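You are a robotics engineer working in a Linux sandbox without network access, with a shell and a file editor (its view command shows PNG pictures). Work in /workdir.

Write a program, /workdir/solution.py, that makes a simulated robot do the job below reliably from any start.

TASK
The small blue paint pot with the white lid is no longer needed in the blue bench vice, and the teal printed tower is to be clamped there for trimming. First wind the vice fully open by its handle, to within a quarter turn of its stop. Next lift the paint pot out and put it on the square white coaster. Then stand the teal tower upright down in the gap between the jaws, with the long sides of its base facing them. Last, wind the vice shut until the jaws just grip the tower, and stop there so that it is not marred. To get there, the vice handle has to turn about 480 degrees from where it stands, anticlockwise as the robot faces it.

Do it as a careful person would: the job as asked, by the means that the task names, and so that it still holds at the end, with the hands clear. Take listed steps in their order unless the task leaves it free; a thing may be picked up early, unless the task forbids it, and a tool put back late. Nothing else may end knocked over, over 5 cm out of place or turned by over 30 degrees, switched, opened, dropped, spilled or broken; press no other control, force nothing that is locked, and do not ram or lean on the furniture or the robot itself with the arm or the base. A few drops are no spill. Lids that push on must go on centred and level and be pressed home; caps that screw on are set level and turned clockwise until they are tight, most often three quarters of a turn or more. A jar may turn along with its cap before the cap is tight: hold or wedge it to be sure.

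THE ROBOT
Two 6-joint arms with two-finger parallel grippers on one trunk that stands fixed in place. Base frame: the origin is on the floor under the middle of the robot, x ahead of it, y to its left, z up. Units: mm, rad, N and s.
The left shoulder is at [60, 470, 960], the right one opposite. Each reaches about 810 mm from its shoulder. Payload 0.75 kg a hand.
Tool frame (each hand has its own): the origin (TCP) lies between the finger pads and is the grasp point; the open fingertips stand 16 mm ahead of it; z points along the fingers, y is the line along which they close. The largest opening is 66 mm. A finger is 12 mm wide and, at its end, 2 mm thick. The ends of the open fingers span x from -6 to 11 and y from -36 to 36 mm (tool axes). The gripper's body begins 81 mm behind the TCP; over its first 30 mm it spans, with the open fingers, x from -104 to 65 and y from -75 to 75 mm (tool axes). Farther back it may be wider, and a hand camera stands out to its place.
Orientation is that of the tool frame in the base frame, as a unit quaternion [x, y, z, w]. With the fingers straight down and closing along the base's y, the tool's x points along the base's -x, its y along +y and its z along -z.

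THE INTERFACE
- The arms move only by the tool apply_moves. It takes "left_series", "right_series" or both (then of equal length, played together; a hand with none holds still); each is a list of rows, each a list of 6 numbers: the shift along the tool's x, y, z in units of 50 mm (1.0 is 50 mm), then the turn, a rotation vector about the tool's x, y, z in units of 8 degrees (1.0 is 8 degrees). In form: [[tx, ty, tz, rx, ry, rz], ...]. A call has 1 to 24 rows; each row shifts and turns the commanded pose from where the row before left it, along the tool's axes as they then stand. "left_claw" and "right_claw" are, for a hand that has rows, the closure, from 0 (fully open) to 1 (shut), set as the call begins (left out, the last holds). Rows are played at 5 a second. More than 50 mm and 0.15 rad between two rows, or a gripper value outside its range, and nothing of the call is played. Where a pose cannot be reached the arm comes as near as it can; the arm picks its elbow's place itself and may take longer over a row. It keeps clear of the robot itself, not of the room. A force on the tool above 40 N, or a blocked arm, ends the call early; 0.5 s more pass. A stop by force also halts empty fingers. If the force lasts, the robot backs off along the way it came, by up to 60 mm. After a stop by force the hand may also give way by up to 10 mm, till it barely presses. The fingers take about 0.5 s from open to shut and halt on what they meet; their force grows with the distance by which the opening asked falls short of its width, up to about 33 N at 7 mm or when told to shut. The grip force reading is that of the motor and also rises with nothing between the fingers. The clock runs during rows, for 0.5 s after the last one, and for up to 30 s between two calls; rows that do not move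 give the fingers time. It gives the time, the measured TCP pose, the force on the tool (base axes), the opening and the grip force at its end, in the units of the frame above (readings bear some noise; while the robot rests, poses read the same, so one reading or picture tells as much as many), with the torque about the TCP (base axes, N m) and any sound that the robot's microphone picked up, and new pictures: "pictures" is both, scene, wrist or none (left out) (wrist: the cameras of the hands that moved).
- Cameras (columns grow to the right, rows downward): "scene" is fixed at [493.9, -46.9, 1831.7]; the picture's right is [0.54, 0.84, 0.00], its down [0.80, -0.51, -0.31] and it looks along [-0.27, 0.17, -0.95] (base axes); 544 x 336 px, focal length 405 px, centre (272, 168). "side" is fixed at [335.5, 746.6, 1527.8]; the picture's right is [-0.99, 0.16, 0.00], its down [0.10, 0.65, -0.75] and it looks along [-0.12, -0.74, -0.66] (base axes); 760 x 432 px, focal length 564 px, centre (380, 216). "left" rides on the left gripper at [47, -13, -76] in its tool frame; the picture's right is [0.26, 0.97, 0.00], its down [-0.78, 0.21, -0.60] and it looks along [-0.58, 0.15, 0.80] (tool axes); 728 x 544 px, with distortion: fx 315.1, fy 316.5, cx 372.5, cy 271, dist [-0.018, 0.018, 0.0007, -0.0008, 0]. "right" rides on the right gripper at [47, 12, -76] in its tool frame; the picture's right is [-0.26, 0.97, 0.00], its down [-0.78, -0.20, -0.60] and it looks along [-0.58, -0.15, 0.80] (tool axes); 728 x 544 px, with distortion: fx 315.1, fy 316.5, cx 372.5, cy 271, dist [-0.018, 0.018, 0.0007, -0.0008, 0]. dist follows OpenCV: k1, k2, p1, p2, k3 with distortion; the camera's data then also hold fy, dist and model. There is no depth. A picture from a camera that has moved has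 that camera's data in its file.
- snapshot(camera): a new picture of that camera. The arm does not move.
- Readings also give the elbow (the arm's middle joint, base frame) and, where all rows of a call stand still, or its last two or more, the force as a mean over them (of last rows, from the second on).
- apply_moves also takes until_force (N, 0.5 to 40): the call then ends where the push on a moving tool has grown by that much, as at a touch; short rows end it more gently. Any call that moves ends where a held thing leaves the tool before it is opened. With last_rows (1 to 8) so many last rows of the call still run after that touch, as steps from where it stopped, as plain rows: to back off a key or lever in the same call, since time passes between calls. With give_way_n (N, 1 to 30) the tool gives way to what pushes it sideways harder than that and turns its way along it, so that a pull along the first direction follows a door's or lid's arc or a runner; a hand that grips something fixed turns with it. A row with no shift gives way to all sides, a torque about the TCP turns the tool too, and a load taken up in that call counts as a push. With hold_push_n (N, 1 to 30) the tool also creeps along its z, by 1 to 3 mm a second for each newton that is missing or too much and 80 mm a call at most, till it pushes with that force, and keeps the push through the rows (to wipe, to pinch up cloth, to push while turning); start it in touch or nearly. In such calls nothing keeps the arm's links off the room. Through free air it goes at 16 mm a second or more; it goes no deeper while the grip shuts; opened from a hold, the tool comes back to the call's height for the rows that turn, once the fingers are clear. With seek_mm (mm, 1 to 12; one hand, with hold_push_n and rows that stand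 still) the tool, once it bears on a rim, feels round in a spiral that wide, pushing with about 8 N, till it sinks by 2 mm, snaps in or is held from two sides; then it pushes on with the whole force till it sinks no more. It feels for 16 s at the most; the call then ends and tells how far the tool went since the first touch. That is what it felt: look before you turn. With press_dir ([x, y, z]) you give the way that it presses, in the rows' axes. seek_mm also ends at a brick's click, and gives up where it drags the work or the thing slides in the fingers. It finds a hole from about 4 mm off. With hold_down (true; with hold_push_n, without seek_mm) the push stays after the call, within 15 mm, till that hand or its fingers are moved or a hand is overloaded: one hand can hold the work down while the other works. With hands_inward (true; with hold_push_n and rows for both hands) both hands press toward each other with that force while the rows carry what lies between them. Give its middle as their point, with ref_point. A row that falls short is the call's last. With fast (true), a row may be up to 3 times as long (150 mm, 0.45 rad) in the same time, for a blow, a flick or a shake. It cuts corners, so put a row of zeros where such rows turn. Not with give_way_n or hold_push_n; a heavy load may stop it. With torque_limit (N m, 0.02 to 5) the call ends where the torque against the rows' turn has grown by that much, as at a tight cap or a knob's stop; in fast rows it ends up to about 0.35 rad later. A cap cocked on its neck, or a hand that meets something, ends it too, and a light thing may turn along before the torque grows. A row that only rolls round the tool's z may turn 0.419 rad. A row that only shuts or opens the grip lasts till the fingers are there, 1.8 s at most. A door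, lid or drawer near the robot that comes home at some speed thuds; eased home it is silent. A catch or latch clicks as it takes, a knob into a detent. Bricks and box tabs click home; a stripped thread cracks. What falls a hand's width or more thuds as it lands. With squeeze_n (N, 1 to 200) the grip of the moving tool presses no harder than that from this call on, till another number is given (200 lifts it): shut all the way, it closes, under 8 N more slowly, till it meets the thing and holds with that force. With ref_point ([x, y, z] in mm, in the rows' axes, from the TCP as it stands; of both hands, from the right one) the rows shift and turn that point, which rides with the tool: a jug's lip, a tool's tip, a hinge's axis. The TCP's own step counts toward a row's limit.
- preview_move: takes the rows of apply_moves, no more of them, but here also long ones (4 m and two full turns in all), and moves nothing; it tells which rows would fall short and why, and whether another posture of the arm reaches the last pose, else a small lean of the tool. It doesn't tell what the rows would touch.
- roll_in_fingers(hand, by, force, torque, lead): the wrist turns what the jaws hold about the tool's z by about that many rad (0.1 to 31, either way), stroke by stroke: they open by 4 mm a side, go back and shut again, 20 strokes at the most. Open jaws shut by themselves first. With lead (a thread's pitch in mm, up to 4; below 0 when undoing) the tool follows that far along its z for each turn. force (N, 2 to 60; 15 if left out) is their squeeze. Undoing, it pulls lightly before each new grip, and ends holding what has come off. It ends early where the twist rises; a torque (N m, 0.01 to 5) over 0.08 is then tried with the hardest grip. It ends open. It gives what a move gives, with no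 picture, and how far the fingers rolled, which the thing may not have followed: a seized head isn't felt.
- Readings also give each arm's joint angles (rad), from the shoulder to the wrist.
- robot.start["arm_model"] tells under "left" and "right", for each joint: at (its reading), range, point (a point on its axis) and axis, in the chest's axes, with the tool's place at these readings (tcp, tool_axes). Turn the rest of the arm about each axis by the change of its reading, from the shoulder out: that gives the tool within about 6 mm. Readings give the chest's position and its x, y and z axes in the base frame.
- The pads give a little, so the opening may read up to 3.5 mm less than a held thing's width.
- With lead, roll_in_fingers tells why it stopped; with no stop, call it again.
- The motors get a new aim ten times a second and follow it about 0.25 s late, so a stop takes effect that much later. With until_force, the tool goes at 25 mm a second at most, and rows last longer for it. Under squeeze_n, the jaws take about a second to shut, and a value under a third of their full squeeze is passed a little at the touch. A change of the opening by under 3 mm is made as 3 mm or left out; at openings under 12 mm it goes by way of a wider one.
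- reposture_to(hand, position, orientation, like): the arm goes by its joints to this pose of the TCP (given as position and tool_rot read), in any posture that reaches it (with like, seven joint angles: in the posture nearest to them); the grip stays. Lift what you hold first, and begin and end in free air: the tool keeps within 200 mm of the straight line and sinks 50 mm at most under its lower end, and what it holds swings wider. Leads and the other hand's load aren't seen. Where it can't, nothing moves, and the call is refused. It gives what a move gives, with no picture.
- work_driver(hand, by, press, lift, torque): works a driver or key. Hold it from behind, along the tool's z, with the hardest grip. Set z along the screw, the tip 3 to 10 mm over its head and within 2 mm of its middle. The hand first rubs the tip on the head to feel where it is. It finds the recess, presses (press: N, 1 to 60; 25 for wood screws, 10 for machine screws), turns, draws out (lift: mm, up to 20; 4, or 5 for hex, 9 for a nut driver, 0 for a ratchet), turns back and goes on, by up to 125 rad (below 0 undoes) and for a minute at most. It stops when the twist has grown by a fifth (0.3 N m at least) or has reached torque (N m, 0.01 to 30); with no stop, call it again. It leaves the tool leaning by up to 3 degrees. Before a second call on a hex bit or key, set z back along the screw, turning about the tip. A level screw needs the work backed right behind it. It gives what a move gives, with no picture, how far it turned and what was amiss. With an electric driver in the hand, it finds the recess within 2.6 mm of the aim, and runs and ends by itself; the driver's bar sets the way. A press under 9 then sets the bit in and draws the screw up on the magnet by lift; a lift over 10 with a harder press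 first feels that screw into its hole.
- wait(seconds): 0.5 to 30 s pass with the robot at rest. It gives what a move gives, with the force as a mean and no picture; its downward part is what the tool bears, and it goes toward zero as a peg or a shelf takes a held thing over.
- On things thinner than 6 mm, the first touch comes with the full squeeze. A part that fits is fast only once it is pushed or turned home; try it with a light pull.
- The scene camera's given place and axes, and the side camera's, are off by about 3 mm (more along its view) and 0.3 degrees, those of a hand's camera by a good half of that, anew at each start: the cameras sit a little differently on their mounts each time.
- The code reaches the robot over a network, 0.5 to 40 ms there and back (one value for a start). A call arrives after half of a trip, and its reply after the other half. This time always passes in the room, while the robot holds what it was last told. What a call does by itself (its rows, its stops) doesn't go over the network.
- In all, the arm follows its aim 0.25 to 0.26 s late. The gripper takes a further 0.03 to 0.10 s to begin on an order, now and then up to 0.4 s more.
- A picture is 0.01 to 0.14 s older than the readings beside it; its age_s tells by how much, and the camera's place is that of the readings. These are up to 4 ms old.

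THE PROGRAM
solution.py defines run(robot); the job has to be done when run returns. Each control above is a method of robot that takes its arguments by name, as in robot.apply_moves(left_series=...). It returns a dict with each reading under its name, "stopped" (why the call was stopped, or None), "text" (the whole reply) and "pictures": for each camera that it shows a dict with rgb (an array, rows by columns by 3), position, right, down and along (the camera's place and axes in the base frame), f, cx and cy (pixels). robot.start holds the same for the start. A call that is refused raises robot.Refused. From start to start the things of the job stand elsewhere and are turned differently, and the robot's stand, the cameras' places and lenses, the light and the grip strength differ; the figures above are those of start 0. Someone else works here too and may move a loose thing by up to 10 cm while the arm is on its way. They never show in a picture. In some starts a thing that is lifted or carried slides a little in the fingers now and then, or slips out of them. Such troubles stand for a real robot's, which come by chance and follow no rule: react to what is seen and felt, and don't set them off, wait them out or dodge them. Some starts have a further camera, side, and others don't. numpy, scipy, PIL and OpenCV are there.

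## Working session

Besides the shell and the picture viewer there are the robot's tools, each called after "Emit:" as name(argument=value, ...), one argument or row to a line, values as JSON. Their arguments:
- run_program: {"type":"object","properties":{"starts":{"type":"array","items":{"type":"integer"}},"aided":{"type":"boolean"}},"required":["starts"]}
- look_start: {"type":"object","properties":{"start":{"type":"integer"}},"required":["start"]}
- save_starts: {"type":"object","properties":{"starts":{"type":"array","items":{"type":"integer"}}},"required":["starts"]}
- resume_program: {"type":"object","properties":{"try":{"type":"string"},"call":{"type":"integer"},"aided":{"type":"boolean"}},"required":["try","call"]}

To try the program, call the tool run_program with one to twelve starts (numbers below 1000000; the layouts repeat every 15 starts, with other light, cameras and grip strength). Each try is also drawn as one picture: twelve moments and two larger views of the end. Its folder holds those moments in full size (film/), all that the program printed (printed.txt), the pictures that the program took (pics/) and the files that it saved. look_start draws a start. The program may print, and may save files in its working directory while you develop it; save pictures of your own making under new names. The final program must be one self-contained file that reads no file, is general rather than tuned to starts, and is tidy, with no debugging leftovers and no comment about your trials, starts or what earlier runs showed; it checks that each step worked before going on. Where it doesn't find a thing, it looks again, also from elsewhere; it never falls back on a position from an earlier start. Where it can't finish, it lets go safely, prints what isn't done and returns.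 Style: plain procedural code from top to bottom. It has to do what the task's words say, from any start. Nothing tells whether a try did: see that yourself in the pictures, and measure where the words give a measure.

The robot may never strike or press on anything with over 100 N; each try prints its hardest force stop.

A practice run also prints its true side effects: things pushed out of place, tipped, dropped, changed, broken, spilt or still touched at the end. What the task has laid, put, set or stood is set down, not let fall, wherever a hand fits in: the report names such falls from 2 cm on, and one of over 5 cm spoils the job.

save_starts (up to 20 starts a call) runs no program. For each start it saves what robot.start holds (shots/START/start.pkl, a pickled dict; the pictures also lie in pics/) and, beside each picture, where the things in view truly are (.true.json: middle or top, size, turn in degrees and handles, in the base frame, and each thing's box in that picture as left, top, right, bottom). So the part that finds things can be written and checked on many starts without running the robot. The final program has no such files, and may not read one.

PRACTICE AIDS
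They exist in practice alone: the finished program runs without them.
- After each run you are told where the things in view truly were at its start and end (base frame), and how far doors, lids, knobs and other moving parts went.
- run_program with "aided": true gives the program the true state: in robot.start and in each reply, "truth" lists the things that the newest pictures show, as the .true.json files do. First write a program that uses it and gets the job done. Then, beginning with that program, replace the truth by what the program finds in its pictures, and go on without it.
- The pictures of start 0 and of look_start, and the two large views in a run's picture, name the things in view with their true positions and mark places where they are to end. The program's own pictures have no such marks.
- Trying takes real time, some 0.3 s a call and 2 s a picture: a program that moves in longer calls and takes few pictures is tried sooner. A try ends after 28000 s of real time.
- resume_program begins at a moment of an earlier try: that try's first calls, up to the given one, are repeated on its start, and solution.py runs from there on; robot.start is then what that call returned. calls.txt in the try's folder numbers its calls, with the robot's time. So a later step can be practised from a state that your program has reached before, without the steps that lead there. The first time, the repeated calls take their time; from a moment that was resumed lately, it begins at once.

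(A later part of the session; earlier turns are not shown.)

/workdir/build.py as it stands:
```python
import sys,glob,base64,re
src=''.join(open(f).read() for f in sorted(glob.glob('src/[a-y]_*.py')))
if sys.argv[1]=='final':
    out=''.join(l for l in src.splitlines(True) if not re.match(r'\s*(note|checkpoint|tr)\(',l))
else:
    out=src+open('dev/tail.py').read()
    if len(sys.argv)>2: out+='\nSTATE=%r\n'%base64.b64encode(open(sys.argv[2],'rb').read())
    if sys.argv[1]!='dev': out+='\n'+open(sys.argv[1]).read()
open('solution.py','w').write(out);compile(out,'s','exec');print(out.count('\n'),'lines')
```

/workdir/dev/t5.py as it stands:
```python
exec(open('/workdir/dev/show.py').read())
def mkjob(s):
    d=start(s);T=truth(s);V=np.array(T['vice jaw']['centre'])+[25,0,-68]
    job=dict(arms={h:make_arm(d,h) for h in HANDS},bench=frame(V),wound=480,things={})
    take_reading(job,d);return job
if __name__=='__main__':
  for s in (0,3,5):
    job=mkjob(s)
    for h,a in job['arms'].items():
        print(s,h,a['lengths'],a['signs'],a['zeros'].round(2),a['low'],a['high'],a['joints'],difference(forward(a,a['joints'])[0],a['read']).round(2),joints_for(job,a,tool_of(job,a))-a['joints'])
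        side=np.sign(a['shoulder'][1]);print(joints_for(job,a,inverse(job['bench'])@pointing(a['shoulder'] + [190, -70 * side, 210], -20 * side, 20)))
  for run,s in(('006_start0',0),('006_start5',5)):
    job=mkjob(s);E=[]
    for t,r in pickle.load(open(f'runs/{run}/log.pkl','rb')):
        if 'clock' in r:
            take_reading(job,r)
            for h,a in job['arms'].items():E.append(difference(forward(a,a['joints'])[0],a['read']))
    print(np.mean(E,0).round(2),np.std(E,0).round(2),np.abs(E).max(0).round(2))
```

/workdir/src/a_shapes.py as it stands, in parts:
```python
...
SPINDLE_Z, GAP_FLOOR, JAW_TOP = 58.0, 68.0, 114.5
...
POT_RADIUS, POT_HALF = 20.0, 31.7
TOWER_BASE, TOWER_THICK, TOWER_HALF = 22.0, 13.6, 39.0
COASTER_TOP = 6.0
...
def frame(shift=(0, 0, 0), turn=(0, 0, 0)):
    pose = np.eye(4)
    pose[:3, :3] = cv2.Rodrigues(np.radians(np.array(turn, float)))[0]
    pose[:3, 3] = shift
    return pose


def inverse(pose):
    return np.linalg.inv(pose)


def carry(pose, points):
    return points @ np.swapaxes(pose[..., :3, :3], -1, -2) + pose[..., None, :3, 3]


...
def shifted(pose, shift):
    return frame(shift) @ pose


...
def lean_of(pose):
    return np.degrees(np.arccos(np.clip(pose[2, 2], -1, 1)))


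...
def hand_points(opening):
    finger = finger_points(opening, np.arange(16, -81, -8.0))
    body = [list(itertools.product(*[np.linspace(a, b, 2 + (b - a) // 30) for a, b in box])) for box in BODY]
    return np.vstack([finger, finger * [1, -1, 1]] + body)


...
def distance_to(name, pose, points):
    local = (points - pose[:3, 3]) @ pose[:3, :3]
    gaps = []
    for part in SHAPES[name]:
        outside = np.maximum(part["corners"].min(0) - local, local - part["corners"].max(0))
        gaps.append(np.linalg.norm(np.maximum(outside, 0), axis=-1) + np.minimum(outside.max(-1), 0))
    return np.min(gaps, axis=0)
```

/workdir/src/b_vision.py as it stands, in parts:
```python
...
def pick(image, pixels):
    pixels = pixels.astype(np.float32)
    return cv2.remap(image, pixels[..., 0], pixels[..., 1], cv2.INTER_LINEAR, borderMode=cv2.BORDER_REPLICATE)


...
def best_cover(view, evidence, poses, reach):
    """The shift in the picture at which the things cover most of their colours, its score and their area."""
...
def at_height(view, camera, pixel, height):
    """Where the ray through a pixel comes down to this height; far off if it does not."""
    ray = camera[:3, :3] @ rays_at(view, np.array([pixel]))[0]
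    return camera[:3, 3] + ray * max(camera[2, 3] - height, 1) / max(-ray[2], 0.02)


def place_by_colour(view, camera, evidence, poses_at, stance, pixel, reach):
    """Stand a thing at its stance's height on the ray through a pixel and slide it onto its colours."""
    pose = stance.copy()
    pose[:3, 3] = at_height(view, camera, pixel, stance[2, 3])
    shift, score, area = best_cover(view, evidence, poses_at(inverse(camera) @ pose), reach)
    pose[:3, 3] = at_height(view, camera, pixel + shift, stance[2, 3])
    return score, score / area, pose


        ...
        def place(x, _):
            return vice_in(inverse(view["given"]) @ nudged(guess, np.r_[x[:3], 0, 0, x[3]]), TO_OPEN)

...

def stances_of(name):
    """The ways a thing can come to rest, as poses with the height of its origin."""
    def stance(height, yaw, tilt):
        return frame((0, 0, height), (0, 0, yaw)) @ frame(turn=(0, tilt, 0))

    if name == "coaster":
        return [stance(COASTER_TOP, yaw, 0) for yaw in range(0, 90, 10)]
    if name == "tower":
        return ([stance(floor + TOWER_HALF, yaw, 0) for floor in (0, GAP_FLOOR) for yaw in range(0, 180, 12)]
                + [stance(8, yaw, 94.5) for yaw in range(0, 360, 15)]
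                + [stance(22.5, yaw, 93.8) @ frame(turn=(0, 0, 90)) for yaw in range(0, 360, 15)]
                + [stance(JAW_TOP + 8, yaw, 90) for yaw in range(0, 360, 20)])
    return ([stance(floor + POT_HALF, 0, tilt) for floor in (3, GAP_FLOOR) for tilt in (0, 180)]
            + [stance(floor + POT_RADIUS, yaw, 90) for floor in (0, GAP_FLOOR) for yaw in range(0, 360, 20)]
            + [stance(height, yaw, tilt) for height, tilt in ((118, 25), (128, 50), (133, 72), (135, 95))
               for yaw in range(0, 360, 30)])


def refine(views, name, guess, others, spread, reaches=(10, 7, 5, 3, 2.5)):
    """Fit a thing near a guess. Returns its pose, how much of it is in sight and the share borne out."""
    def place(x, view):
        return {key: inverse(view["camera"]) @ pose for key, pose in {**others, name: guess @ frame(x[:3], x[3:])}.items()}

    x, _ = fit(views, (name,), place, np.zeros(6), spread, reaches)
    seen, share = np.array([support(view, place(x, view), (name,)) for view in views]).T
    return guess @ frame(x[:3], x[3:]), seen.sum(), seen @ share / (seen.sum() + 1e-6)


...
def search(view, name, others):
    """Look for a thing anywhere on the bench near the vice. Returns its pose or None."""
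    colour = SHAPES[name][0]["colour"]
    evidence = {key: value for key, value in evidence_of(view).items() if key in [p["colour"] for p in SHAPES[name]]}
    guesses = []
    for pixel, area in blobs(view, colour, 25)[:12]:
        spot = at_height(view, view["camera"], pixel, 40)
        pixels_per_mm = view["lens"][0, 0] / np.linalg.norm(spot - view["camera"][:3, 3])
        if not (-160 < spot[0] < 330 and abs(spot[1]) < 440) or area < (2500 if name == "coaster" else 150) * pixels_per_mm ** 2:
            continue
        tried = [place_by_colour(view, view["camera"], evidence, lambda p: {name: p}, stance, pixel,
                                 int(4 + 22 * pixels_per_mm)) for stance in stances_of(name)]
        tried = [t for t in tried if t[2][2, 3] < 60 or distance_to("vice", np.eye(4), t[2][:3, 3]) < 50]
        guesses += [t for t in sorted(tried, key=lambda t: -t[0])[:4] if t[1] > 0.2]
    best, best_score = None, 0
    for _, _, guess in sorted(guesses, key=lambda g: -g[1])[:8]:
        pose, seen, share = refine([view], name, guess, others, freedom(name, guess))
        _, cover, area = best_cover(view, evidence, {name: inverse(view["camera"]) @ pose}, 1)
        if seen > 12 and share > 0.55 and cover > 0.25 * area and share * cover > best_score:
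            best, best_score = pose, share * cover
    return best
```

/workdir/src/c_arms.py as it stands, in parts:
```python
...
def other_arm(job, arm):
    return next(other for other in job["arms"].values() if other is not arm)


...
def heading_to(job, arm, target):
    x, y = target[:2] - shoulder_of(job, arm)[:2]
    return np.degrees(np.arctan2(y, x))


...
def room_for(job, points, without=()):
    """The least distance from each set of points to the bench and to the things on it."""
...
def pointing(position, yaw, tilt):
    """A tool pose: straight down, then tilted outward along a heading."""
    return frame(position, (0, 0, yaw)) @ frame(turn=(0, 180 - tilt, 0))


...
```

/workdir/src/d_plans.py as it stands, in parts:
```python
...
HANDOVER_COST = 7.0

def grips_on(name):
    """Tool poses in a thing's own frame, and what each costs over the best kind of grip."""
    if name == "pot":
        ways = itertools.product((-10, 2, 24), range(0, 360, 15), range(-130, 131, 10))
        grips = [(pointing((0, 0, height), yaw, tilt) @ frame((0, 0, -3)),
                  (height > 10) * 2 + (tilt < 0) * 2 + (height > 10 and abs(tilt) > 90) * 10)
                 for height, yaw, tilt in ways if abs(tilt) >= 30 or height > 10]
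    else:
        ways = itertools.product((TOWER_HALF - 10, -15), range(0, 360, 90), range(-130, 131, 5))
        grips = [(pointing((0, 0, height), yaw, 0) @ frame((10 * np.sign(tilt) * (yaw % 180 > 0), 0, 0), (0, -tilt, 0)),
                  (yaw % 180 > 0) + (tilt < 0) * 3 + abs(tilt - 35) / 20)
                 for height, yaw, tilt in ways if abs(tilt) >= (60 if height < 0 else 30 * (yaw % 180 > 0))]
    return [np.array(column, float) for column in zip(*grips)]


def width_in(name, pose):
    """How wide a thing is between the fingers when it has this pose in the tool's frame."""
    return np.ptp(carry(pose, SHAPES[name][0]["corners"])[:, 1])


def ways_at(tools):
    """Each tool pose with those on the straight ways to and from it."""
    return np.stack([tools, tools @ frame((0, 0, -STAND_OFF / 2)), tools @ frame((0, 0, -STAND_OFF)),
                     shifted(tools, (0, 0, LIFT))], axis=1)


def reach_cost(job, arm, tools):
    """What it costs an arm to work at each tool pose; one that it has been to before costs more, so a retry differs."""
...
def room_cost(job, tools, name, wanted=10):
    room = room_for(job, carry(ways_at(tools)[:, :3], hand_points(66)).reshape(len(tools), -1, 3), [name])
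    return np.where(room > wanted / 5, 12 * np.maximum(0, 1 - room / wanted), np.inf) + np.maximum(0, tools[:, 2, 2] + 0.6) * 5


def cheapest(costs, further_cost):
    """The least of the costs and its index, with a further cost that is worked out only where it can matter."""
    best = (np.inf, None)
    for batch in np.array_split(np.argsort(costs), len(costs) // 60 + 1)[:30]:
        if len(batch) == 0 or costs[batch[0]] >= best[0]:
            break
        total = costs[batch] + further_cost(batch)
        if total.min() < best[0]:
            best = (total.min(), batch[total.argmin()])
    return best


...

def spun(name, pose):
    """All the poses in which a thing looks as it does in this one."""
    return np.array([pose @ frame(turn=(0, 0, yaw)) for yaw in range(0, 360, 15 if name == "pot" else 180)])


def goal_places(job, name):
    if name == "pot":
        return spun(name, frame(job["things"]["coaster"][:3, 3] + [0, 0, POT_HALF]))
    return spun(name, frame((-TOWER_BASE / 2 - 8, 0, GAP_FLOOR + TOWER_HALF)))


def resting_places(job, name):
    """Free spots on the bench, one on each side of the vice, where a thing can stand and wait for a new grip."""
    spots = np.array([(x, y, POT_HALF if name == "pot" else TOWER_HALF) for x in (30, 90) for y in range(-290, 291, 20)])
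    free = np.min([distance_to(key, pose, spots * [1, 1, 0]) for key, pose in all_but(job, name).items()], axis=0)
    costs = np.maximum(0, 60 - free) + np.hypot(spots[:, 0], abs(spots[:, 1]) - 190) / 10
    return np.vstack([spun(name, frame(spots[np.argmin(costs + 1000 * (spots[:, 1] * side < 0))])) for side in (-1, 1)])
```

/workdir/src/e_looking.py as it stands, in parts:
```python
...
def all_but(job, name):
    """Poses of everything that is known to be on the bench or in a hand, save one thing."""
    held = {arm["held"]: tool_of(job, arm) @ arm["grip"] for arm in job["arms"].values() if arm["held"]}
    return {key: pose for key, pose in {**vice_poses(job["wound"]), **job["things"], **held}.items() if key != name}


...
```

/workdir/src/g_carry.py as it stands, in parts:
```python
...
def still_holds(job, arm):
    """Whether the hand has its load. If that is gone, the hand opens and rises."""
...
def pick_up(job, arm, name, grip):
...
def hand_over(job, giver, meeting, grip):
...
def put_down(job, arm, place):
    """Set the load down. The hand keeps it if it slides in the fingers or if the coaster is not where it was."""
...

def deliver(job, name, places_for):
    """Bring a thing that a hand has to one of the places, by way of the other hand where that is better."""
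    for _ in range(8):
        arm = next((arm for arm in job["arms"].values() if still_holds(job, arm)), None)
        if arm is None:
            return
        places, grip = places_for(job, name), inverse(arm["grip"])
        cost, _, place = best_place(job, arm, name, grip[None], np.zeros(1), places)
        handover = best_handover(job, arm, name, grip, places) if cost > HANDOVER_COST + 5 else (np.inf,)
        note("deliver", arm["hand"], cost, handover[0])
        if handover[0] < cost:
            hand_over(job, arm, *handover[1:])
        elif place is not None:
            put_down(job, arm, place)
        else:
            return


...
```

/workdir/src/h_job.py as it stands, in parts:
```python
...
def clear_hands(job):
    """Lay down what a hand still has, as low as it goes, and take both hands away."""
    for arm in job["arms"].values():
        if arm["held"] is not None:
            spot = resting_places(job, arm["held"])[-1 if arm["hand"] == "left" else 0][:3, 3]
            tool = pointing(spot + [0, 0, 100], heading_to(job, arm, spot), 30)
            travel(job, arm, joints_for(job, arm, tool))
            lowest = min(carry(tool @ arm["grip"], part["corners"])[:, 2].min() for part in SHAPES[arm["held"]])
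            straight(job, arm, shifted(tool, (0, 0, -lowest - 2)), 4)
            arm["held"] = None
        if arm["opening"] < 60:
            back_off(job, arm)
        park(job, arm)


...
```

```bash
cd /workdir && cp -r src bak/src_ctx5a && python3 - <<'E'
p='src/d_plans.py';s=open(p).read()
a=s.index('def grips_on');b=s.index('def width_in')
s=s[:a]+'''def spun(name, pose):
    """All the poses in which a thing looks as it does in this one."""
    return np.array([pose @ frame(turn=(0, 0, yaw)) for yaw in range(0, 360, 15 if name == "pot" else 180)])


def grips_on(name):
    """Tool poses in a thing's own frame, but for its symmetry, and what each costs over the best kind of grip."""
    if name == "pot":
        ways = itertools.product((-10, 2, 24), range(-130, 131, 10))
        grips = [(pointing((0, 0, height), 0, tilt) @ frame((0, 0, -3)),
                  (height > 10) * 2 + (tilt < 0) * 2 + (height > 10 and abs(tilt) > 90) * 10)
                 for height, tilt in ways if abs(tilt) >= 30 or height > 10]
    else:
        ways = itertools.product((TOWER_HALF - 10, -15), (0, 1), range(-130, 131, 5))
        grips = [(pointing((0, 0, height), 90 * wide, 0) @ frame((10 * np.sign(tilt) * wide, 0, 0), (0, -tilt, 0)),
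                  wide + (tilt < 0) * 3 + abs(tilt - 35) / 20)
                 for height, wide, tilt in ways if abs(tilt) >= (60 if height < 0 else 30 * wide)]
    return [np.array(column, float) for column in zip(*grips)]


'''+s[b:]
a=s.index('def cheapest')
s=s[:a]+'''def holding_costs(job, arm, name, grips, places):
    """For each grip, what it costs an arm to have a thing at the best of the places, and that place."""
    tools = (places @ grips[:, None]).reshape(-1, 4, 4)
    costs = reach_cost(job, arm, tools)
    usable = np.flatnonzero(np.isfinite(costs))
    for first in range(0, len(usable), 50):
        costs[usable[first:first + 50]] += room_cost(job, tools[usable[first:first + 50]], name)
    costs = costs.reshape(len(grips), -1)
    return costs.min(1), places[costs.argmin(1)]


def hands_cost(grip, grips):
    """What it costs that an open hand comes to each of the grips while another one, at its grip, opens and leaves."""
    points = hand_points(66)
    ways = carry(ways_at(grips)[:, :3], points[points[:, 2] > -110]).reshape(len(grips), -1, 3)
    other = carry(ways_at(grip[None])[0, :3], np.vstack([points, hand_points(38)])).reshape(-1, 3)
    apart = cKDTree(other).query(ways, distance_upper_bound=30)[0].min(1)
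    return np.where(apart > 10, np.maximum(0, 22 - apart) / 2, np.inf)


def best_handover(job, giver, name, grip, onward):
    """How the other arm best takes a thing over in the air: cost, the thing's pose and the new grip.

    Onward is what the rest of the way costs that arm with each kind of grip.
    """
    grips, costs = grips_on(name)
    grips = (spun(name, np.eye(4)) @ grips[:, None]).reshape(-1, 4, 4)
    costs = np.repeat(costs + onward, len(grips) // len(costs))
    usable = np.isfinite(costs) & (grips[:, :3, 2] @ grip[:3, 2] < 0.3) & (abs(grips[:, 2, 3] - grip[2, 3]) > 18)
    if not usable.any():
        return np.inf, None, None
    grips, costs = grips[usable], costs[usable] + hands_cost(grip, grips[usable])
    usable = np.argsort(costs)[:min(60, np.isfinite(costs).sum())]
    ways = itertools.product((-20, 30), range(-180, 181, 60), (110, 200), range(-40, 41, 20), range(40, 101, 20), range(-90, 91, 30))
    tools = np.array([pointing((x, y, z), heading_to(job, giver, (x, y)) + turn, tilt) @ frame(turn=(0, 0, roll))
                      for x, y, z, turn, tilt, roll in ways if z > 150 or abs(y) > 100])
    tool_costs = reach_cost(job, giver, tools) + (tools[:, 2, 3] > 150)
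    g, t = [index.ravel() for index in np.meshgrid(usable, np.flatnonzero(tool_costs < 4))]
    takes = tools[t] @ inverse(grip) @ grips[g]
    costs = HANDOVER_COST + costs[g] + tool_costs[t] + reach_cost(job, other_arm(job, giver), takes)
    best = (np.inf, None, None)
    for batch in np.array_split(np.argsort(costs), len(costs) // 50 + 1)[:30]:
        if len(batch) and costs[batch[0]] < best[0]:
            total = costs[batch] + room_cost(job, takes[batch], name, 35) + room_cost(job, tools[t[batch]], name, 35)
            k = batch[total.argmin()]
            best = min(best, (total.min(), tools[t[k]] @ inverse(grip), grips[g[k]]), key=lambda option: option[0])
    return best


def onward_costs(job, name, places):
    """For each hand, what it costs to bring a thing to one of the places with each kind of grip."""
    return {hand: holding_costs(job, arm, name, grips_on(name)[0], places)[0] for hand, arm in job["arms"].items()}


def best_pick(job, name, pose, onward):
    """The arm and the grip with which a thing at a pose is best taken for the rest of its way, and what that costs."""
    grips, kinds = grips_on(name)
    picks = []
    for hand, arm in job["arms"].items():
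        costs, spins = holding_costs(job, arm, name, grips, spun(name, pose))
        picks += [(kinds[k] + costs[k], onward[hand][k], arm, inverse(pose) @ spins[k] @ grips[k])
                  for k in np.flatnonzero(np.isfinite(costs))]
    best = min([(np.inf, None, None)] + [(cost + rest, arm, grip) for cost, rest, arm, grip in picks], key=lambda o: o[0])
    for cost, _, arm, grip in sorted(picks, key=lambda pick: pick[0]):
        rest = onward[other_arm(job, arm)["hand"]]
        if cost + HANDOVER_COST + 5 + rest.min() < best[0]:
            best = min(best, (cost + best_handover(job, arm, name, grip, rest)[0], arm, grip), key=lambda o: o[0])
    return best


def goal_places(job, name):
    if name == "pot":
        return spun(name, frame(job["things"]["coaster"][:3, 3] + [0, 0, POT_HALF]))
    return spun(name, frame((-TOWER_BASE / 2 - 8, 0, GAP_FLOOR + TOWER_HALF)))


def free_spot(job, name, side):
    """A spot on the bench, to the left (1) or right (-1) of the vice, that is well clear of the other things."""
    spots = np.array([(x, y * side, 0) for x in (-20, 30, 90) for y in range(110, 291, 20)])
    free = np.min([distance_to(key, pose, spots) for key, pose in all_but(job, name).items()], axis=0)
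    return spots[np.argmin(np.maximum(0, 65 - free) + np.hypot(spots[:, 0] - 20, abs(spots[:, 1]) - 190) / 10)]


def destinations(job, name):
    """Sets of places for a thing: its goal, then those where it can rest till a better grip takes it there."""
    yield goal_places(job, name)
    onward = onward_costs(job, name, goal_places(job, name))
    standing, lying = ((POT_HALF, 0), (POT_RADIUS, 90)) if name == "pot" else ((TOWER_HALF, 0), (8, 94.5))
    stances = [stance(*standing, yaw) for yaw in range(0, 1 if name == "pot" else 180, 45)]
    for side in (1, -1):
        for ways in (stances, [stance(*lying, yaw) for yaw in range(0, 360, 45)]):
            poses = shifted(np.array(ways), free_spot(job, name, side))
            costs = np.array([best_pick(job, name, pose, onward)[0] for pose in poses])
            if np.isfinite(costs).any():
                yield np.vstack([spun(name, pose) for pose in poses[costs < costs.min() + 5]])
'''
open(p,'w').write(s)

p='src/b_vision.py';s=open(p).read()
a=s.index('def stances_of');b=s.index('def refine')
s=s[:a]+'''def stance(height, tilt, yaw):
    return frame((0, 0, height), (0, 0, yaw)) @ frame(turn=(0, tilt, 0))


def stances_of(name):
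    """The ways a thing can come to rest, as poses with the height of its origin."""
    if name == "coaster":
        return [stance(COASTER_TOP, 0, yaw) for yaw in range(0, 90, 10)]
    if name == "tower":
        return ([stance(floor + TOWER_HALF, 0, yaw) for floor in (0, GAP_FLOOR) for yaw in range(0, 180, 12)]
                + [stance(8, 94.5, yaw) for yaw in range(0, 360, 15)]
                + [stance(22.5, 93.8, yaw) @ frame(turn=(0, 0, 90)) for yaw in range(0, 360, 15)]
                + [stance(JAW_TOP + 8, 90, yaw) for yaw in range(0, 360, 20)])
    return ([stance(floor + POT_HALF, tilt, 0) for floor in (3, GAP_FLOOR) for tilt in (0, 180)]
            + [stance(floor + POT_RADIUS, 90, yaw) for floor in (0, GAP_FLOOR) for yaw in range(0, 360, 20)]
            + [stance(height, tilt, yaw) for height, tilt in ((118, 25), (128, 50), (133, 72), (135, 95))
               for yaw in range(0, 360, 30)])


'''+s[b:]
s=s.replace('''def place_by_colour(view, camera, evidence, poses_at, stance, pixel, reach):
    """Stand a thing at its stance's height on the ray through a pixel and slide it onto its colours."""
    pose = stance.copy()
    pose[:3, 3] = at_height(view, camera, pixel, stance[2, 3])
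    shift, score, area = best_cover(view, evidence, poses_at(inverse(camera) @ pose), reach)
    pose[:3, 3] = at_height(view, camera, pixel + shift, stance[2, 3])''','''def place_by_colour(view, camera, evidence, poses_at, guess, pixel, reach):
    """Stand a thing at the height of a guess on the ray through a pixel and slide it onto its colours."""
    pose = guess.copy()
    pose[:3, 3] = at_height(view, camera, pixel, guess[2, 3])
    shift, score, area = best_cover(view, evidence, poses_at(inverse(camera) @ pose), reach)
    pose[:3, 3] = at_height(view, camera, pixel + shift, guess[2, 3])''')
s=s.replace('''lambda p: {name: p}, stance, pixel,
                                 int(4 + 22 * pixels_per_mm)) for stance in stances_of(name)]''','''lambda p: {name: p}, way, pixel,
                                 int(4 + 22 * pixels_per_mm)) for way in stances_of(name)]''')
open(p,'w').write(s)
E
cat > dev/t21.py <<'E'
__name__='x'
exec(open('/workdir/dev/t5.py').read())
__name__='__main__'
from multiprocessing import Pool
def note(*a):pass
def gd(name,g): return 'h%.0f b%.0f w%.0f'%(g[2,3],np.degrees(np.arctan2(-g[2,0],-g[2,2])),width_in(name,inverse(g)))
def plan(job,name,depth=0):
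    for i,P in enumerate(destinations(job,name)):
        on=onward_costs(job,name,P)
        c,arm,g=best_pick(job,name,job['things'][name],on)
        if g is None: continue
        d,pl=holding_costs(job,arm,name,g[None],P);txt='[%d] %.1f %s %s'%(i,c,arm['hand'][0],gd(name,g))
        h=best_handover(job,arm,name,g,on[other_arm(job,arm)['hand']]) if d[0]>HANDOVER_COST+5 else (np.inf,)
        if h[0]<d[0]:
            d,pl=holding_costs(job,other_arm(job,arm),name,h[2][None],P);txt+=' => '+gd(name,h[2])
        if i and depth<2:
            job['things'][name]=pl[0];txt+=' rest %s tilt %.0f | '%(pl[0][:2,3],lean_of(pl[0]))+plan(job,name,depth+1)
        return txt
    return 'NONE'
T0=frame((34,-210,39));C0=frame((34,190,6))
def one(a):
    s,name,tag,things=a;job=mkjob(s);job['wound']=30
    job['things']=dict(dict(pot=frame((34,190,37.7)),tower=T0,coaster=C0),**things);t0=time.time()
    return '%s %s %s: %s %.0fs'%(job['bench'][:2,3].round(),name,tag,plan(job,name),time.time()-t0)
L=(0,2,3,4,5,6,10,11,13,14)
mode=sys.argv[1];cases=[]
if len(sys.argv)>2: L=list(map(int,sys.argv[2:]))
for s in L:
    if mode=='pot':
        for tag,p in (('74',frame((-6.5,5,133.5),(0,74,0))),('62',frame((-17,7,133),(0,62,0))),('54',frame((-13,4,131),(0,54,0)))): cases.append((s,'pot',tag,dict(pot=p)))
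    if mode=='coaster':
        for a in range(0,360,90):
          for tag,p in (('74',frame((-6.5,5,133.5),(0,74,0))),('54',frame((-13,4,131),(0,54,0)))): cases.append((s,'pot',tag+' c%d'%a,dict(pot=p,coaster=shifted(C0,(100*np.cos(np.radians(a))*(.7 if a==180 else 1),(100 if a<180 else 60)*np.sin(np.radians(a)),0)))))
    if mode=='tower':
        cases.append((s,'tower','0',{}))
        for a in range(0,360,90): cases.append((s,'tower','t%d'%a,dict(tower=shifted(T0,(100*np.cos(np.radians(a)),100*np.sin(np.radians(a)),0))@frame(turn=(0,0,a/9-15)))))
    if mode=='drop':
        r=np.random.RandomState(s)
        for k in range(2):
            cases.append((s,'pot','lying',dict(pot=shifted(stance(20,90,r.rand()*360),(r.uniform(-40,100),(-130,100)[k],0)))))
            cases.append((s,'tower','lying',dict(tower=shifted(stance(8,94.5,r.rand()*360),(r.uniform(-40,100),(-130,-230)[k],0)))))
        cases.append((s,'pot','in gap',dict(pot=frame((-21,5,99.7)))))
        cases.append((s,'tower','on jaws',dict(tower=shifted(stance(122.5,90,r.rand()*360),(-10,0,0)))))
for t in Pool(2).imap(one,cases): print(t,flush=True)
E
export OMP_NUM_THREADS=1 OPENBLAS_NUM_THREADS=1; time python3 dev/t21.py pot
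```

```text
[394.  70.] pot 74: [0] 10.9 l h-8 b60 w40 2s
[394.  70.] pot 62: [0] 4.0 l h25 b60 w40 2s
[394.  70.] pot 54: [0] 3.3 l h25 b70 w40 2s
[494. -80.] pot 74: [0] 11.3 r h-11 b110 w40 => h27 b30 w40 6s
[494. -80.] pot 62: [0] 14.5 r h0 b120 w40 => h26 b40 w40 14s
[494. -80.] pot 54: [0] 18.8 r h1 b110 w40 => h27 b20 w40 15s
[444. -80.] pot 74: [0] 11.2 r h-11 b110 w40 => h27 b30 w40 10s
[444. -80.] pot 62: [0] 11.3 r h25 b70 w40 2s
[444. -80.] pot 54: [0] 7.7 r h25 b80 w40 2s
[494.  20.] pot 74: [0] 17.3 r h-12 b130 w40 => h26 b40 w40 10s
[494.  20.] pot 62: [0] 16.6 r h-12 b-120 w40 => h26 b50 w40 6s
[494.  20.] pot 54: [0] 20.8 r h0 b120 w40 => h27 b30 w40 7s
[344.  20.] pot 74: [0] 10.7 l h-8 b60 w40 2s
[344.  20.] pot 62: [0] 4.0 l h25 b60 w40 2s
[344.  20.] pot 54: [0] 3.5 l h25 b60 w40 2s
[444.  70.] pot 74: [0] 18.8 l h25 b80 w40 2s
[444.  70.] pot 62: [0] 6.4 l h25 b70 w40 2s
[444.  70.] pot 54: [0] 4.1 l h25 b80 w40 2s
[394.  20.] pot 74: [0] 10.6 r h-12 b120 w40 => h26 b50 w40 11s
[394.  20.] pot 62: [0] 7.1 l h25 b70 w40 2s
[394.  20.] pot 54: [0] 6.0 l h25 b70 w40 2s
[344.  70.] pot 74: [0] 4.1 l h25 b80 w40 2s
[344.  70.] pot 62: [0] 0.5 l h3 b60 w40 2s
[344.  70.] pot 54: [0] 2.0 l h26 b50 w40 2s
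[494. -30.] pot 74: [0] 10.6 r h-12 b120 w40 => h26 b50 w40 6s
[494. -30.] pot 62: [0] 14.5 r h0 b120 w40 => h26 b40 w40 11s
[494. -30.] pot 54: [0] 18.8 r h1 b110 w40 => h27 b20 w40 11s
[444. -30.] pot 74: [0] 11.2 r h-11 b110 w40 => h27 b30 w40 8s
[444. -30.] pot 62: [0] 14.0 r h0 b120 w40 => h27 b30 w40 13s
[444. -30.] pot 54: [0] 18.7 r h1 b100 w40 => h27 b0 w40 25s
real	1m42.044s
user	3m7.579s
sys	0m1.247s
```

```bash
cd /workdir && export OMP_NUM_THREADS=1 OPENBLAS_NUM_THREADS=1; time python3 dev/t21.py tower; time python3 dev/t21.py coaster 2 4 5 6
```

```text
[394.  70.] tower 0: [0] 5.1 r h29 b65 w42 1s
[394.  70.] tower t0: [0] 5.1 r h29 b65 w42 1s
[394.  70.] tower t90: [0] 10.3 r h29 b55 w12 1s
[394.  70.] tower t180: [0] 5.1 r h29 b65 w42 1s
[394.  70.] tower t270: [0] 10.5 r h29 b35 w12 1s
[494. -80.] tower 0: [0] 0.0 r h29 b35 w42 0s
[494. -80.] tower t0: [0] 0.0 r h29 b35 w42 0s
[494. -80.] tower t90: [0] 10.3 r h29 b55 w12 0s
[494. -80.] tower t180: [0] 0.2 r h29 b30 w42 0s
[494. -80.] tower t270: [0] 0.3 r h29 b30 w42 0s
[444. -80.] tower 0: [0] 0.1 r h29 b35 w42 1s
[444. -80.] tower t0: [0] 0.0 r h29 b35 w42 0s
[444. -80.] tower t90: [0] 10.3 r h29 b55 w12 0s
[444. -80.] tower t180: [0] 0.2 r h29 b30 w42 1s
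[444. -80.] tower t270: [0] 0.5 r h29 b25 w42 0s
[494.  20.] tower 0: [0] 2.2 r h29 b60 w42 0s
[494.  20.] tower t0: [0] 2.2 r h29 b60 w42 0s
[494.  20.] tower t90: [0] 10.3 r h29 b55 w12 1s
[494.  20.] tower t180: [0] 2.2 r h29 b60 w42 1s
[494.  20.] tower t270: [0] 11.8 r h29 b50 w12 0s
[344.  20.] tower 0: [0] 0.0 r h29 b35 w42 1s
[344.  20.] tower t0: [0] 0.0 r h29 b35 w42 1s
[344.  20.] tower t90: [0] 10.3 r h29 b55 w12 1s
[344.  20.] tower t180: [0] 0.0 r h29 b35 w42 1s
[344.  20.] tower t270: [0] 1.0 r h29 b30 w42 1s
[444.  70.] tower 0: [0] 10.3 r h29 b55 w12 1s
[444.  70.] tower t0: [0] 14.6 r h29 b70 w42 1s
[444.  70.] tower t90: [0] 10.3 r h29 b55 w12 1s
[444.  70.] tower t180: [0] 10.3 r h29 b55 w12 1s
[444.  70.] tower t270: [0] 13.0 r h29 b45 w12 1s
[394.  20.] tower 0: [0] 0.2 r h29 b40 w42 1s
[394.  20.] tower t0: [0] 0.2 r h29 b40 w42 1s
[394.  20.] tower t90: [0] 10.3 r h29 b55 w12 1s
[394.  20.] tower t180: [0] 0.2 r h29 b40 w42 1s
[394.  20.] tower t270: [0] 5.2 r h29 b40 w42 1s
[344.  70.] tower 0: [0] 2.2 r h29 b60 w42 1s
[344.  70.] tower t0: [0] 2.2 r h29 b60 w42 1s
[344.  70.] tower t90: [0] 10.3 r h29 b55 w12 1s
[344.  70.] tower t180: [0] 2.2 r h29 b60 w42 1s
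[344.  70.] tower t270: [0] 7.4 r h29 b55 w42 1s
[494. -30.] tower 0: [0] 0.2 r h29 b40 w42 0s
[494. -30.] tower t0: [0] 0.2 r h29 b40 w42 0s
[494. -30.] tower t90: [0] 10.3 r h29 b55 w12 0s
[494. -30.] tower t180: [0] 0.7 r h29 b40 w42 1s
[494. -30.] tower t270: [0] 5.4 r h29 b40 w42 0s
[444. -30.] tower 0: [0] 0.0 r h29 b35 w42 1s
[444. -30.] tower t0: [0] 0.0 r h29 b35 w42 1s
[444. -30.] tower t90: [0] 10.3 r h29 b55 w12 1s
[444. -30.] tower t180: [0] 0.0 r h29 b35 w42 1s
[444. -30.] tower t270: [0] 1.2 r h29 b30 w42 0s
[494. -80.] pot 74 c0: [0] 11.8 r h-11 b110 w40 => h26 b40 w40 4s
[494. -80.] pot 54 c0: [0] 20.0 r h-11 b-100 w40 => h26 b-40 w40 13s
[494. -80.] pot 74 c90: [0] 11.3 r h-11 b110 w40 => h27 b30 w40 6s
[494. -80.] pot 54 c90: [0] 18.7 r h1 b100 w40 => h27 b0 w40 21s
[494. -80.] pot 74 c180: [0] 11.3 r h-11 b110 w40 => h27 b30 w40 7s
[494. -80.] pot 54 c180: [0] 7.8 r h3 b80 w40 2s
[494. -80.] pot 74 c270: [0] 11.3 r h-11 b110 w40 => h27 b30 w40 5s
[494. -80.] pot 54 c270: [0] 19.4 r h1 b110 w40 => h27 b30 w40 15s
[494.  20.] pot 74 c0: [0] 17.3 r h-12 b130 w40 => h26 b40 w40 7s
[494.  20.] pot 54 c0: [0] 20.8 r h0 b120 w40 => h27 b30 w40 5s
[494.  20.] pot 74 c90: [0] 17.3 r h-12 b130 w40 => h26 b40 w40 11s
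[494.  20.] pot 54 c90: [0] 20.8 r h0 b120 w40 => h27 b30 w40 7s
[494.  20.] pot 74 c180: [0] 17.3 r h-12 b130 w40 => h26 b40 w40 10s
[494.  20.] pot 54 c180: [0] 9.3 l h24 b90 w40 2s
[494.  20.] pot 74 c270: [0] 17.3 r h-12 b130 w40 => h26 b40 w40 9s
[494.  20.] pot 54 c270: [0] 20.8 r h0 b120 w40 => h27 b30 w40 7s
[344.  20.] pot 74 c0: [0] 10.7 l h-8 b60 w40 2s
[344.  20.] pot 54 c0: [0] 3.5 l h25 b60 w40 2s
[344.  20.] pot 74 c90: [0] 10.7 l h-8 b60 w40 2s
[344.  20.] pot 54 c90: [0] 3.5 l h25 b60 w40 2s
[344.  20.] pot 74 c180: [0] 7.7 l h24 b90 w40 2s
[344.  20.] pot 54 c180: [0] 3.5 l h25 b60 w40 3s
[344.  20.] pot 74 c270: [0] 10.7 l h-8 b60 w40 2s
[344.  20.] pot 54 c270: [0] 3.5 l h25 b60 w40 3s
[444.  70.] pot 74 c0: [0] 18.8 l h25 b80 w40 2s
[444.  70.] pot 54 c0: [0] 4.1 l h25 b80 w40 2s
[444.  70.] pot 74 c90: [0] 18.8 l h25 b80 w40 2s
[444.  70.] pot 54 c90: [0] 4.1 l h25 b80 w40 2s
[444.  70.] pot 74 c180: [0] 15.3 l h-9 b70 w40 2s
[444.  70.] pot 54 c180: [0] 3.9 l h3 b80 w40 2s
[444.  70.] pot 74 c270: [0] 18.8 l h25 b80 w40 2s
[444.  70.] pot 54 c270: [0] 4.1 l h25 b80 w40 2s
real	0m14.529s
user	0m26.446s
sys	0m1.674s

real	1m23.842s
user	2m43.735s
sys	0m0.790s
```

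```bash
cd /workdir && export OMP_NUM_THREADS=1 OPENBLAS_NUM_THREADS=1; time python3 dev/t21.py drop 0 2 4 5 6 14
```

```text
[394.  70.] pot lying: [2] 31.1 r h-9 b80 w40 => h24 b-90 w40 rest [ 30. 290.] tilt 90 | [0] 8.4 l h25 b70 w40 30s
[394.  70.] tower lying: NONE 9s
[394.  70.] pot lying: [0] 18.6 l h-7 b-30 w40 2s
[394.  70.] tower lying: NONE 9s
[394.  70.] pot in gap: [0] 3.6 l h27 b0 w40 3s
[394.  70.] tower on jaws: [0] 41.5 l h-15 b-105 w42 => h29 b-65 w12 10s
[494. -80.] pot lying: [0] 18.9 r h-11 b100 w40 => h27 b20 w40 10s
[494. -80.] tower lying: NONE 7s
[494. -80.] pot lying: [0] 12.1 l h4 b40 w40 2s
[494. -80.] tower lying: NONE 6s
[494. -80.] pot in gap: [0] 15.2 l h26 b-60 w40 2s
[494. -80.] tower on jaws: NONE 6s
[494.  20.] pot lying: NONE 84s
[494.  20.] tower lying: NONE 6s
[494.  20.] pot lying: [2] 11.3 l h-11 b100 w40 rest [ 30. 290.] tilt 90 | [0] 8.4 l h25 b70 w40 16s
[494.  20.] tower lying: NONE 6s
[494.  20.] pot in gap: [0] 6.8 l h26 b-40 w40 2s
[494.  20.] tower on jaws: NONE 6s
[344.  20.] pot lying: [0] 18.2 r h-10 b90 w40 => h27 b10 w40 15s
[344.  20.] tower lying: NONE 7s
[344.  20.] pot lying: [2] 18.2 l h-11 b-110 w40 rest [ 30. 290.] tilt 90 | [0] 8.4 l h25 b70 w40 22s
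[344.  20.] tower lying: NONE 8s
[344.  20.] pot in gap: [0] 4.2 l h27 b10 w40 3s
[344.  20.] tower on jaws: NONE 8s
[444.  70.] pot lying: [3] 24.0 r h24 b90 w40 rest [ -20. -290.] tilt 90 | [0] 17.7 r h-10 b90 w40 => h27 b10 w40 128s
[444.  70.] tower lying: NONE 7s
[444.  70.] pot lying: [0] 10.6 l h3 b70 w40 2s
[444.  70.] tower lying: NONE 7s
[444.  70.] pot in gap: [0] 4.8 l h27 b20 w40 2s
[444.  70.] tower on jaws: NONE 8s
[444. -30.] pot lying: [0] 21.6 r h-10 b90 w40 => h27 b10 w40 6s
[444. -30.] tower lying: NONE 7s
[444. -30.] pot lying: [0] 4.6 l h4 b50 w40 2s
[444. -30.] tower lying: NONE 7s
[444. -30.] pot in gap: [0] 6.8 l h26 b-50 w40 2s
[444. -30.] tower on jaws: NONE 8s
real	4m25.120s
user	7m38.760s
sys	0m4.409s
```

```bash
cd /workdir && python3 - <<'E'
p='src/d_plans.py';s=open(p).read()
old=s[s.index('        ways = itertools.product((TOWER_HALF - 10'):s.index('    return [np.array(column')]
s=s.replace(old,'''        ways = itertools.product((TOWER_HALF - 10, -15), (0, 10, 15), range(-130, 131, 5))
        grips = [(pointing((0, 0, height), 90 * (edge > 0), 0) @ frame((edge * np.sign(tilt), 0, 0), (0, -tilt, 0)),
                  (edge > 0) + (edge > 10) * 6 + (tilt < 0) * 3 + abs(tilt - 35) / 20)
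                 for height, edge, tilt in ways if abs(tilt) >= (60 if height < 0 else 3 * edge)]
''')
open(p,'w').write(s)
p='src/g_carry.py';s=open(p).read()
s=s[:s.index('def deliver')]+'''def deliver(job, arm, places):
    """Take the next step to bring a hand's load to one of the places. Returns whether there is a way."""
    name, grip = arm["held"], inverse(arm["grip"])
    (cost,), (place,) = holding_costs(job, arm, name, grip[None], places)
    if cost > HANDOVER_COST + 5:
        onward, _ = holding_costs(job, other_arm(job, arm), name, grips_on(name)[0], places)
        handover_cost, meeting, new_grip = best_handover(job, arm, name, grip, onward)
        note("deliver", arm["hand"], cost, "handover", handover_cost)
        if handover_cost < cost:
            hand_over(job, arm, meeting, new_grip)
            return True
    note("deliver", arm["hand"], cost, place[:3, 3])
    if np.isfinite(cost):
        put_down(job, arm, place)
    return np.isfinite(cost)


def move(job, name):
    """Take a thing to its goal; failing that, lay it where it can be gripped better, or put it back."""
    origin = job["things"][name]
    for places in destinations(job, name):
        cost, arm, grip = best_pick(job, name, origin, onward_costs(job, name, places))
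        note("pick", name, cost, arm and arm["hand"], places[0][:3, 3])
        if grip is not None:
            pick_up(job, arm, name, grip)
            break
    for _ in range(8):
        arm = next((arm for arm in job["arms"].values() if still_holds(job, arm)), None)
        choices = itertools.chain(destinations(job, name), [spun(name, origin)])
        if arm is None or not any(deliver(job, arm, places) for places in choices):
            return
'''
open(p,'w').write(s)
p='src/h_job.py';s=open(p).read()
s=s.replace('''resting_places(job, arm["held"])[-1 if arm["hand"] == "left" else 0][:3, 3]''','''free_spot(job, arm["held"], np.sign(arm["shoulder"][1]))''')
open(p,'w').write(s)
E
sed -i "s/if mode=='drop':/if mode in('drop','droptower'):/; s/^for t in Pool/if mode=='droptower': cases=[c for c in cases if c[1]=='tower']\nfor t in Pool/" dev/t21.py
export OMP_NUM_THREADS=1 OPENBLAS_NUM_THREADS=1; time python3 dev/t21.py droptower 0 2 4 5 6 14
```

```text
[394.  70.] tower lying: NONE 12s
[394.  70.] tower lying: NONE 11s
[394.  70.] tower on jaws: [0] 41.5 l h-15 b-105 w42 => h29 b-65 w12 9s
[494. -80.] tower lying: NONE 9s
[494. -80.] tower lying: NONE 9s
[494. -80.] tower on jaws: NONE 10s
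[494.  20.] tower lying: NONE 8s
[494.  20.] tower lying: NONE 9s
[494.  20.] tower on jaws: NONE 9s
[344.  20.] tower lying: NONE 13s
[344.  20.] tower lying: NONE 12s
[344.  20.] tower on jaws: NONE 13s
[444.  70.] tower lying: NONE 11s
[444.  70.] tower lying: NONE 12s
[444.  70.] tower on jaws: NONE 11s
[444. -30.] tower lying: NONE 11s
[444. -30.] tower lying: NONE 10s
[444. -30.] tower on jaws: NONE 11s
real	1m39.535s
user	3m2.041s
sys	0m7.279s
```

```bash
cd /workdir && export OMP_NUM_THREADS=1 OPENBLAS_NUM_THREADS=1; cat > dev/t22.py <<'E'
__name__='x'
exec(open('/workdir/dev/t5.py').read())
job=mkjob(0);job['wound']=30;name='tower'
job['things']=dict(pot=frame((34,190,37.7)),tower=shifted(stance(8,94.5,170),(30,-200,0)),coaster=frame((34,190,6)))
G,K=grips_on(name);arm=job['arms']['right']
for g in G:
    t=job['things'][name]@g
    if t[2,2]<-.9: print(g[:3,3],t[:3,3],t[:3,2],t[:3,1],room_for(job,carry(t,hand_points(66)),[name]),reach_cost(job,arm,t[None]))
E
python3 dev/t22.py
```

```text
[ 0.  0. 29.] [   1.53 -194.98    5.72] [ 0.41 -0.07 -0.91] [-0.17 -0.98  0.  ] -11.322853566069629 [0.]
[ 0.  0. 29.] [   1.53 -194.98    5.72] [ 0.33 -0.06 -0.94] [-0.17 -0.98  0.  ] -11.36041878898498 [0.]
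[ 0.  0. 29.] [   1.53 -194.98    5.72] [ 0.25 -0.04 -0.97] [-0.17 -0.98  0.  ] -11.267956046483874 [0.]
[ 0.  0. 29.] [   1.53 -194.98    5.72] [ 0.16 -0.03 -0.99] [-0.17 -0.98  0.  ] -11.046169035867269 [0.]
[ 0.  0. 29.] [   1.53 -194.98    5.72] [ 0.08 -0.01 -1.  ] [-0.17 -0.98  0.  ] -10.696745690204619 [0.]
[ 0.  0. 29.] [   1.53 -194.98    5.72] [-0.01  0.   -1.  ] [-0.17 -0.98  0.  ] -10.37069643561636 [0.]
[ 0.  0. 29.] [   1.53 -194.98    5.72] [-0.09  0.02 -1.  ] [-0.17 -0.98  0.  ] -11.255956227704829 [0.]
[ 0.  0. 29.] [   1.53 -194.98    5.72] [-0.18  0.03 -0.98] [-0.17 -0.98  0.  ] -12.0119830775444 [0.]
[ 0.  0. 29.] [   1.53 -194.98    5.72] [-0.26  0.05 -0.96] [-0.17 -0.98  0.  ] -12.633023164306298 [0.]
[ 0.  0. 29.] [   1.53 -194.98    5.72] [-0.34  0.06 -0.94] [-0.17 -0.98  0.  ] -13.11434999793601 [0.]
[ 0.  0. 29.] [   1.53 -194.98    5.72] [-0.42  0.07 -0.9 ] [-0.17 -0.98  0.  ] -13.452300390596516 [0.]
[  0.   0. -15.] [  44.73 -202.6     9.18] [ 0.41 -0.07 -0.91] [-0.17 -0.98  0.  ] -7.870653354044453 [0.]
[  0.   0. -15.] [  44.73 -202.6     9.18] [ 0.33 -0.06 -0.94] [-0.17 -0.98  0.  ] -7.908218576959804 [0.]
[  0.   0. -15.] [  44.73 -202.6     9.18] [ 0.25 -0.04 -0.97] [-0.17 -0.98  0.  ] -7.815755834458699 [0.]
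[  0.   0. -15.] [  44.73 -202.6     9.18] [ 0.16 -0.03 -0.99] [-0.17 -0.98  0.  ] -7.5939688238420935 [0.]
[  0.   0. -15.] [  44.73 -202.6     9.18] [ 0.08 -0.01 -1.  ] [-0.17 -0.98  0.  ] -7.244545478179443 [0.]
[  0.   0. -15.] [  44.73 -202.6     9.18] [-0.01  0.   -1.  ] [-0.17 -0.98  0.  ] -6.918496223591184 [0.]
[  0.   0. -15.] [  44.73 -202.6     9.18] [-0.09  0.02 -1.  ] [-0.17 -0.98  0.  ] -7.803756015679653 [0.]
[  0.   0. -15.] [  44.73 -202.6     9.18] [-0.18  0.03 -0.98] [-0.17 -0.98  0.  ] -8.559782865519225 [0.]
[  0.   0. -15.] [  44.73 -202.6     9.18] [-0.26  0.05 -0.96] [-0.17 -0.98  0.  ] -9.180822952281122 [0.]
[  0.   0. -15.] [  44.73 -202.6     9.18] [-0.34  0.06 -0.94] [-0.17 -0.98  0.  ] -9.662149785910835 [6.53]
[  0.   0. -15.] [  44.73 -202.6     9.18] [-0.42  0.07 -0.9 ] [-0.17 -0.98  0.  ] -10.00010017857134 [inf]
```

```bash
cd /workdir && python3 - <<'E'
p='src/d_plans.py';s=open(p).read()
old=s[s.index('        ways = itertools.product((TOWER_HALF - 10'):s.index('    return [np.array(column')]
s=s.replace(old,'''        across_width, across_thickness, when_lying = (0, 0, 0), (90, 10, 1), (0, 15, 6)
        ways = itertools.product((TOWER_HALF - 10, -15), (across_width, across_thickness, when_lying), range(-130, 131, 5))
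        grips = [(pointing((0, 0, height), yaw, 0) @ frame((outward * np.sign(tilt), 0, 0), (0, -tilt, 0)),
                  cost + (tilt < 0) * 3 + abs(tilt - 35) / 20)
                 for height, (yaw, outward, cost), tilt in ways if abs(tilt) >= (60 if height < 0 else 3 * outward)]
''')
open(p,'w').write(s)
E
export OMP_NUM_THREADS=1 OPENBLAS_NUM_THREADS=1; time python3 dev/t21.py droptower 0 2 4 5 6 14;  python3 dev/t21.py tower 0 6 4
```

```text
[394.  70.] tower lying: [0] 21.2 r h29 b65 w42 1s
[394.  70.] tower lying: [0] 19.8 r h29 b65 w42 1s
[394.  70.] tower on jaws: [0] 29.8 l h-15 b125 w42 => h29 b70 w12 57s
[494. -80.] tower lying: [0] 21.2 r h29 b65 w42 1s
[494. -80.] tower lying: [0] 32.0 r h-15 b100 w42 => h29 b-65 w12 12s
[494. -80.] tower on jaws: [0] 39.2 r h-15 b130 w42 => h29 b70 w12 3s
[494.  20.] tower lying: NONE 54s
[494.  20.] tower lying: [0] 23.4 r h-15 b75 w42 => h29 b45 w42 4s
[494.  20.] tower on jaws: [0] 13.0 l h29 b45 w42 1s
[344.  20.] tower lying: [0] 21.5 r h-15 b95 w42 => h29 b10 w42 5s
[344.  20.] tower lying: [0] 21.0 r h29 b70 w42 1s
[344.  20.] tower on jaws: [0] 13.3 l h29 b50 w42 1s
[444.  70.] tower lying: [0] 21.3 r h-15 b60 w42 => h29 b35 w42 2s
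[444.  70.] tower lying: [0] 21.3 r h-15 b60 w42 => h29 b35 w42 2s
[444.  70.] tower on jaws: [0] 13.5 l h29 b50 w42 1s
[444. -30.] tower lying: [0] 18.0 r h29 b60 w42 1s
[444. -30.] tower lying: [0] 16.2 r h29 b45 w42 1s
[444. -30.] tower on jaws: [0] 12.9 r h29 b45 w42 1s
[394.  70.] tower 0: [0] 5.1 r h29 b65 w42 1s
[394.  70.] tower t0: [0] 5.1 r h29 b65 w42 1s
[394.  70.] tower t90: [0] 10.3 r h29 b55 w12 1s
[394.  70.] tower t180: [0] 5.1 r h29 b65 w42 1s
[394.  70.] tower t270: [0] 10.5 r h29 b35 w12 1s
[444.  70.] tower 0: [0] 10.3 r h29 b55 w12 1s
[444.  70.] tower t0: [0] 14.6 r h29 b70 w42 1s
[444.  70.] tower t90: [0] 10.3 r h29 b55 w12 1s
[444.  70.] tower t180: [0] 10.3 r h29 b55 w12 1s
[444.  70.] tower t270: [0] 13.0 r h29 b45 w12 1s
[494.  20.] tower 0: [0] 2.2 r h29 b60 w42 1s
[494.  20.] tower t0: [0] 2.2 r h29 b60 w42 1s
[494.  20.] tower t90: [0] 10.3 r h29 b55 w12 1s
[494.  20.] tower t180: [0] 2.2 r h29 b60 w42 1s
[494.  20.] tower t270: [0] 11.8 r h29 b50 w12 1s
real	1m14.273s
user	2m25.398s
sys	0m1.233s
```

```bash
cd /workdir && python3 build.py dev && python3 -m pyflakes solution.py 2>/dev/null | head; grep -n "resting_places\|best_place\|cheapest" solution.py
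```

```text
1552 lines
```

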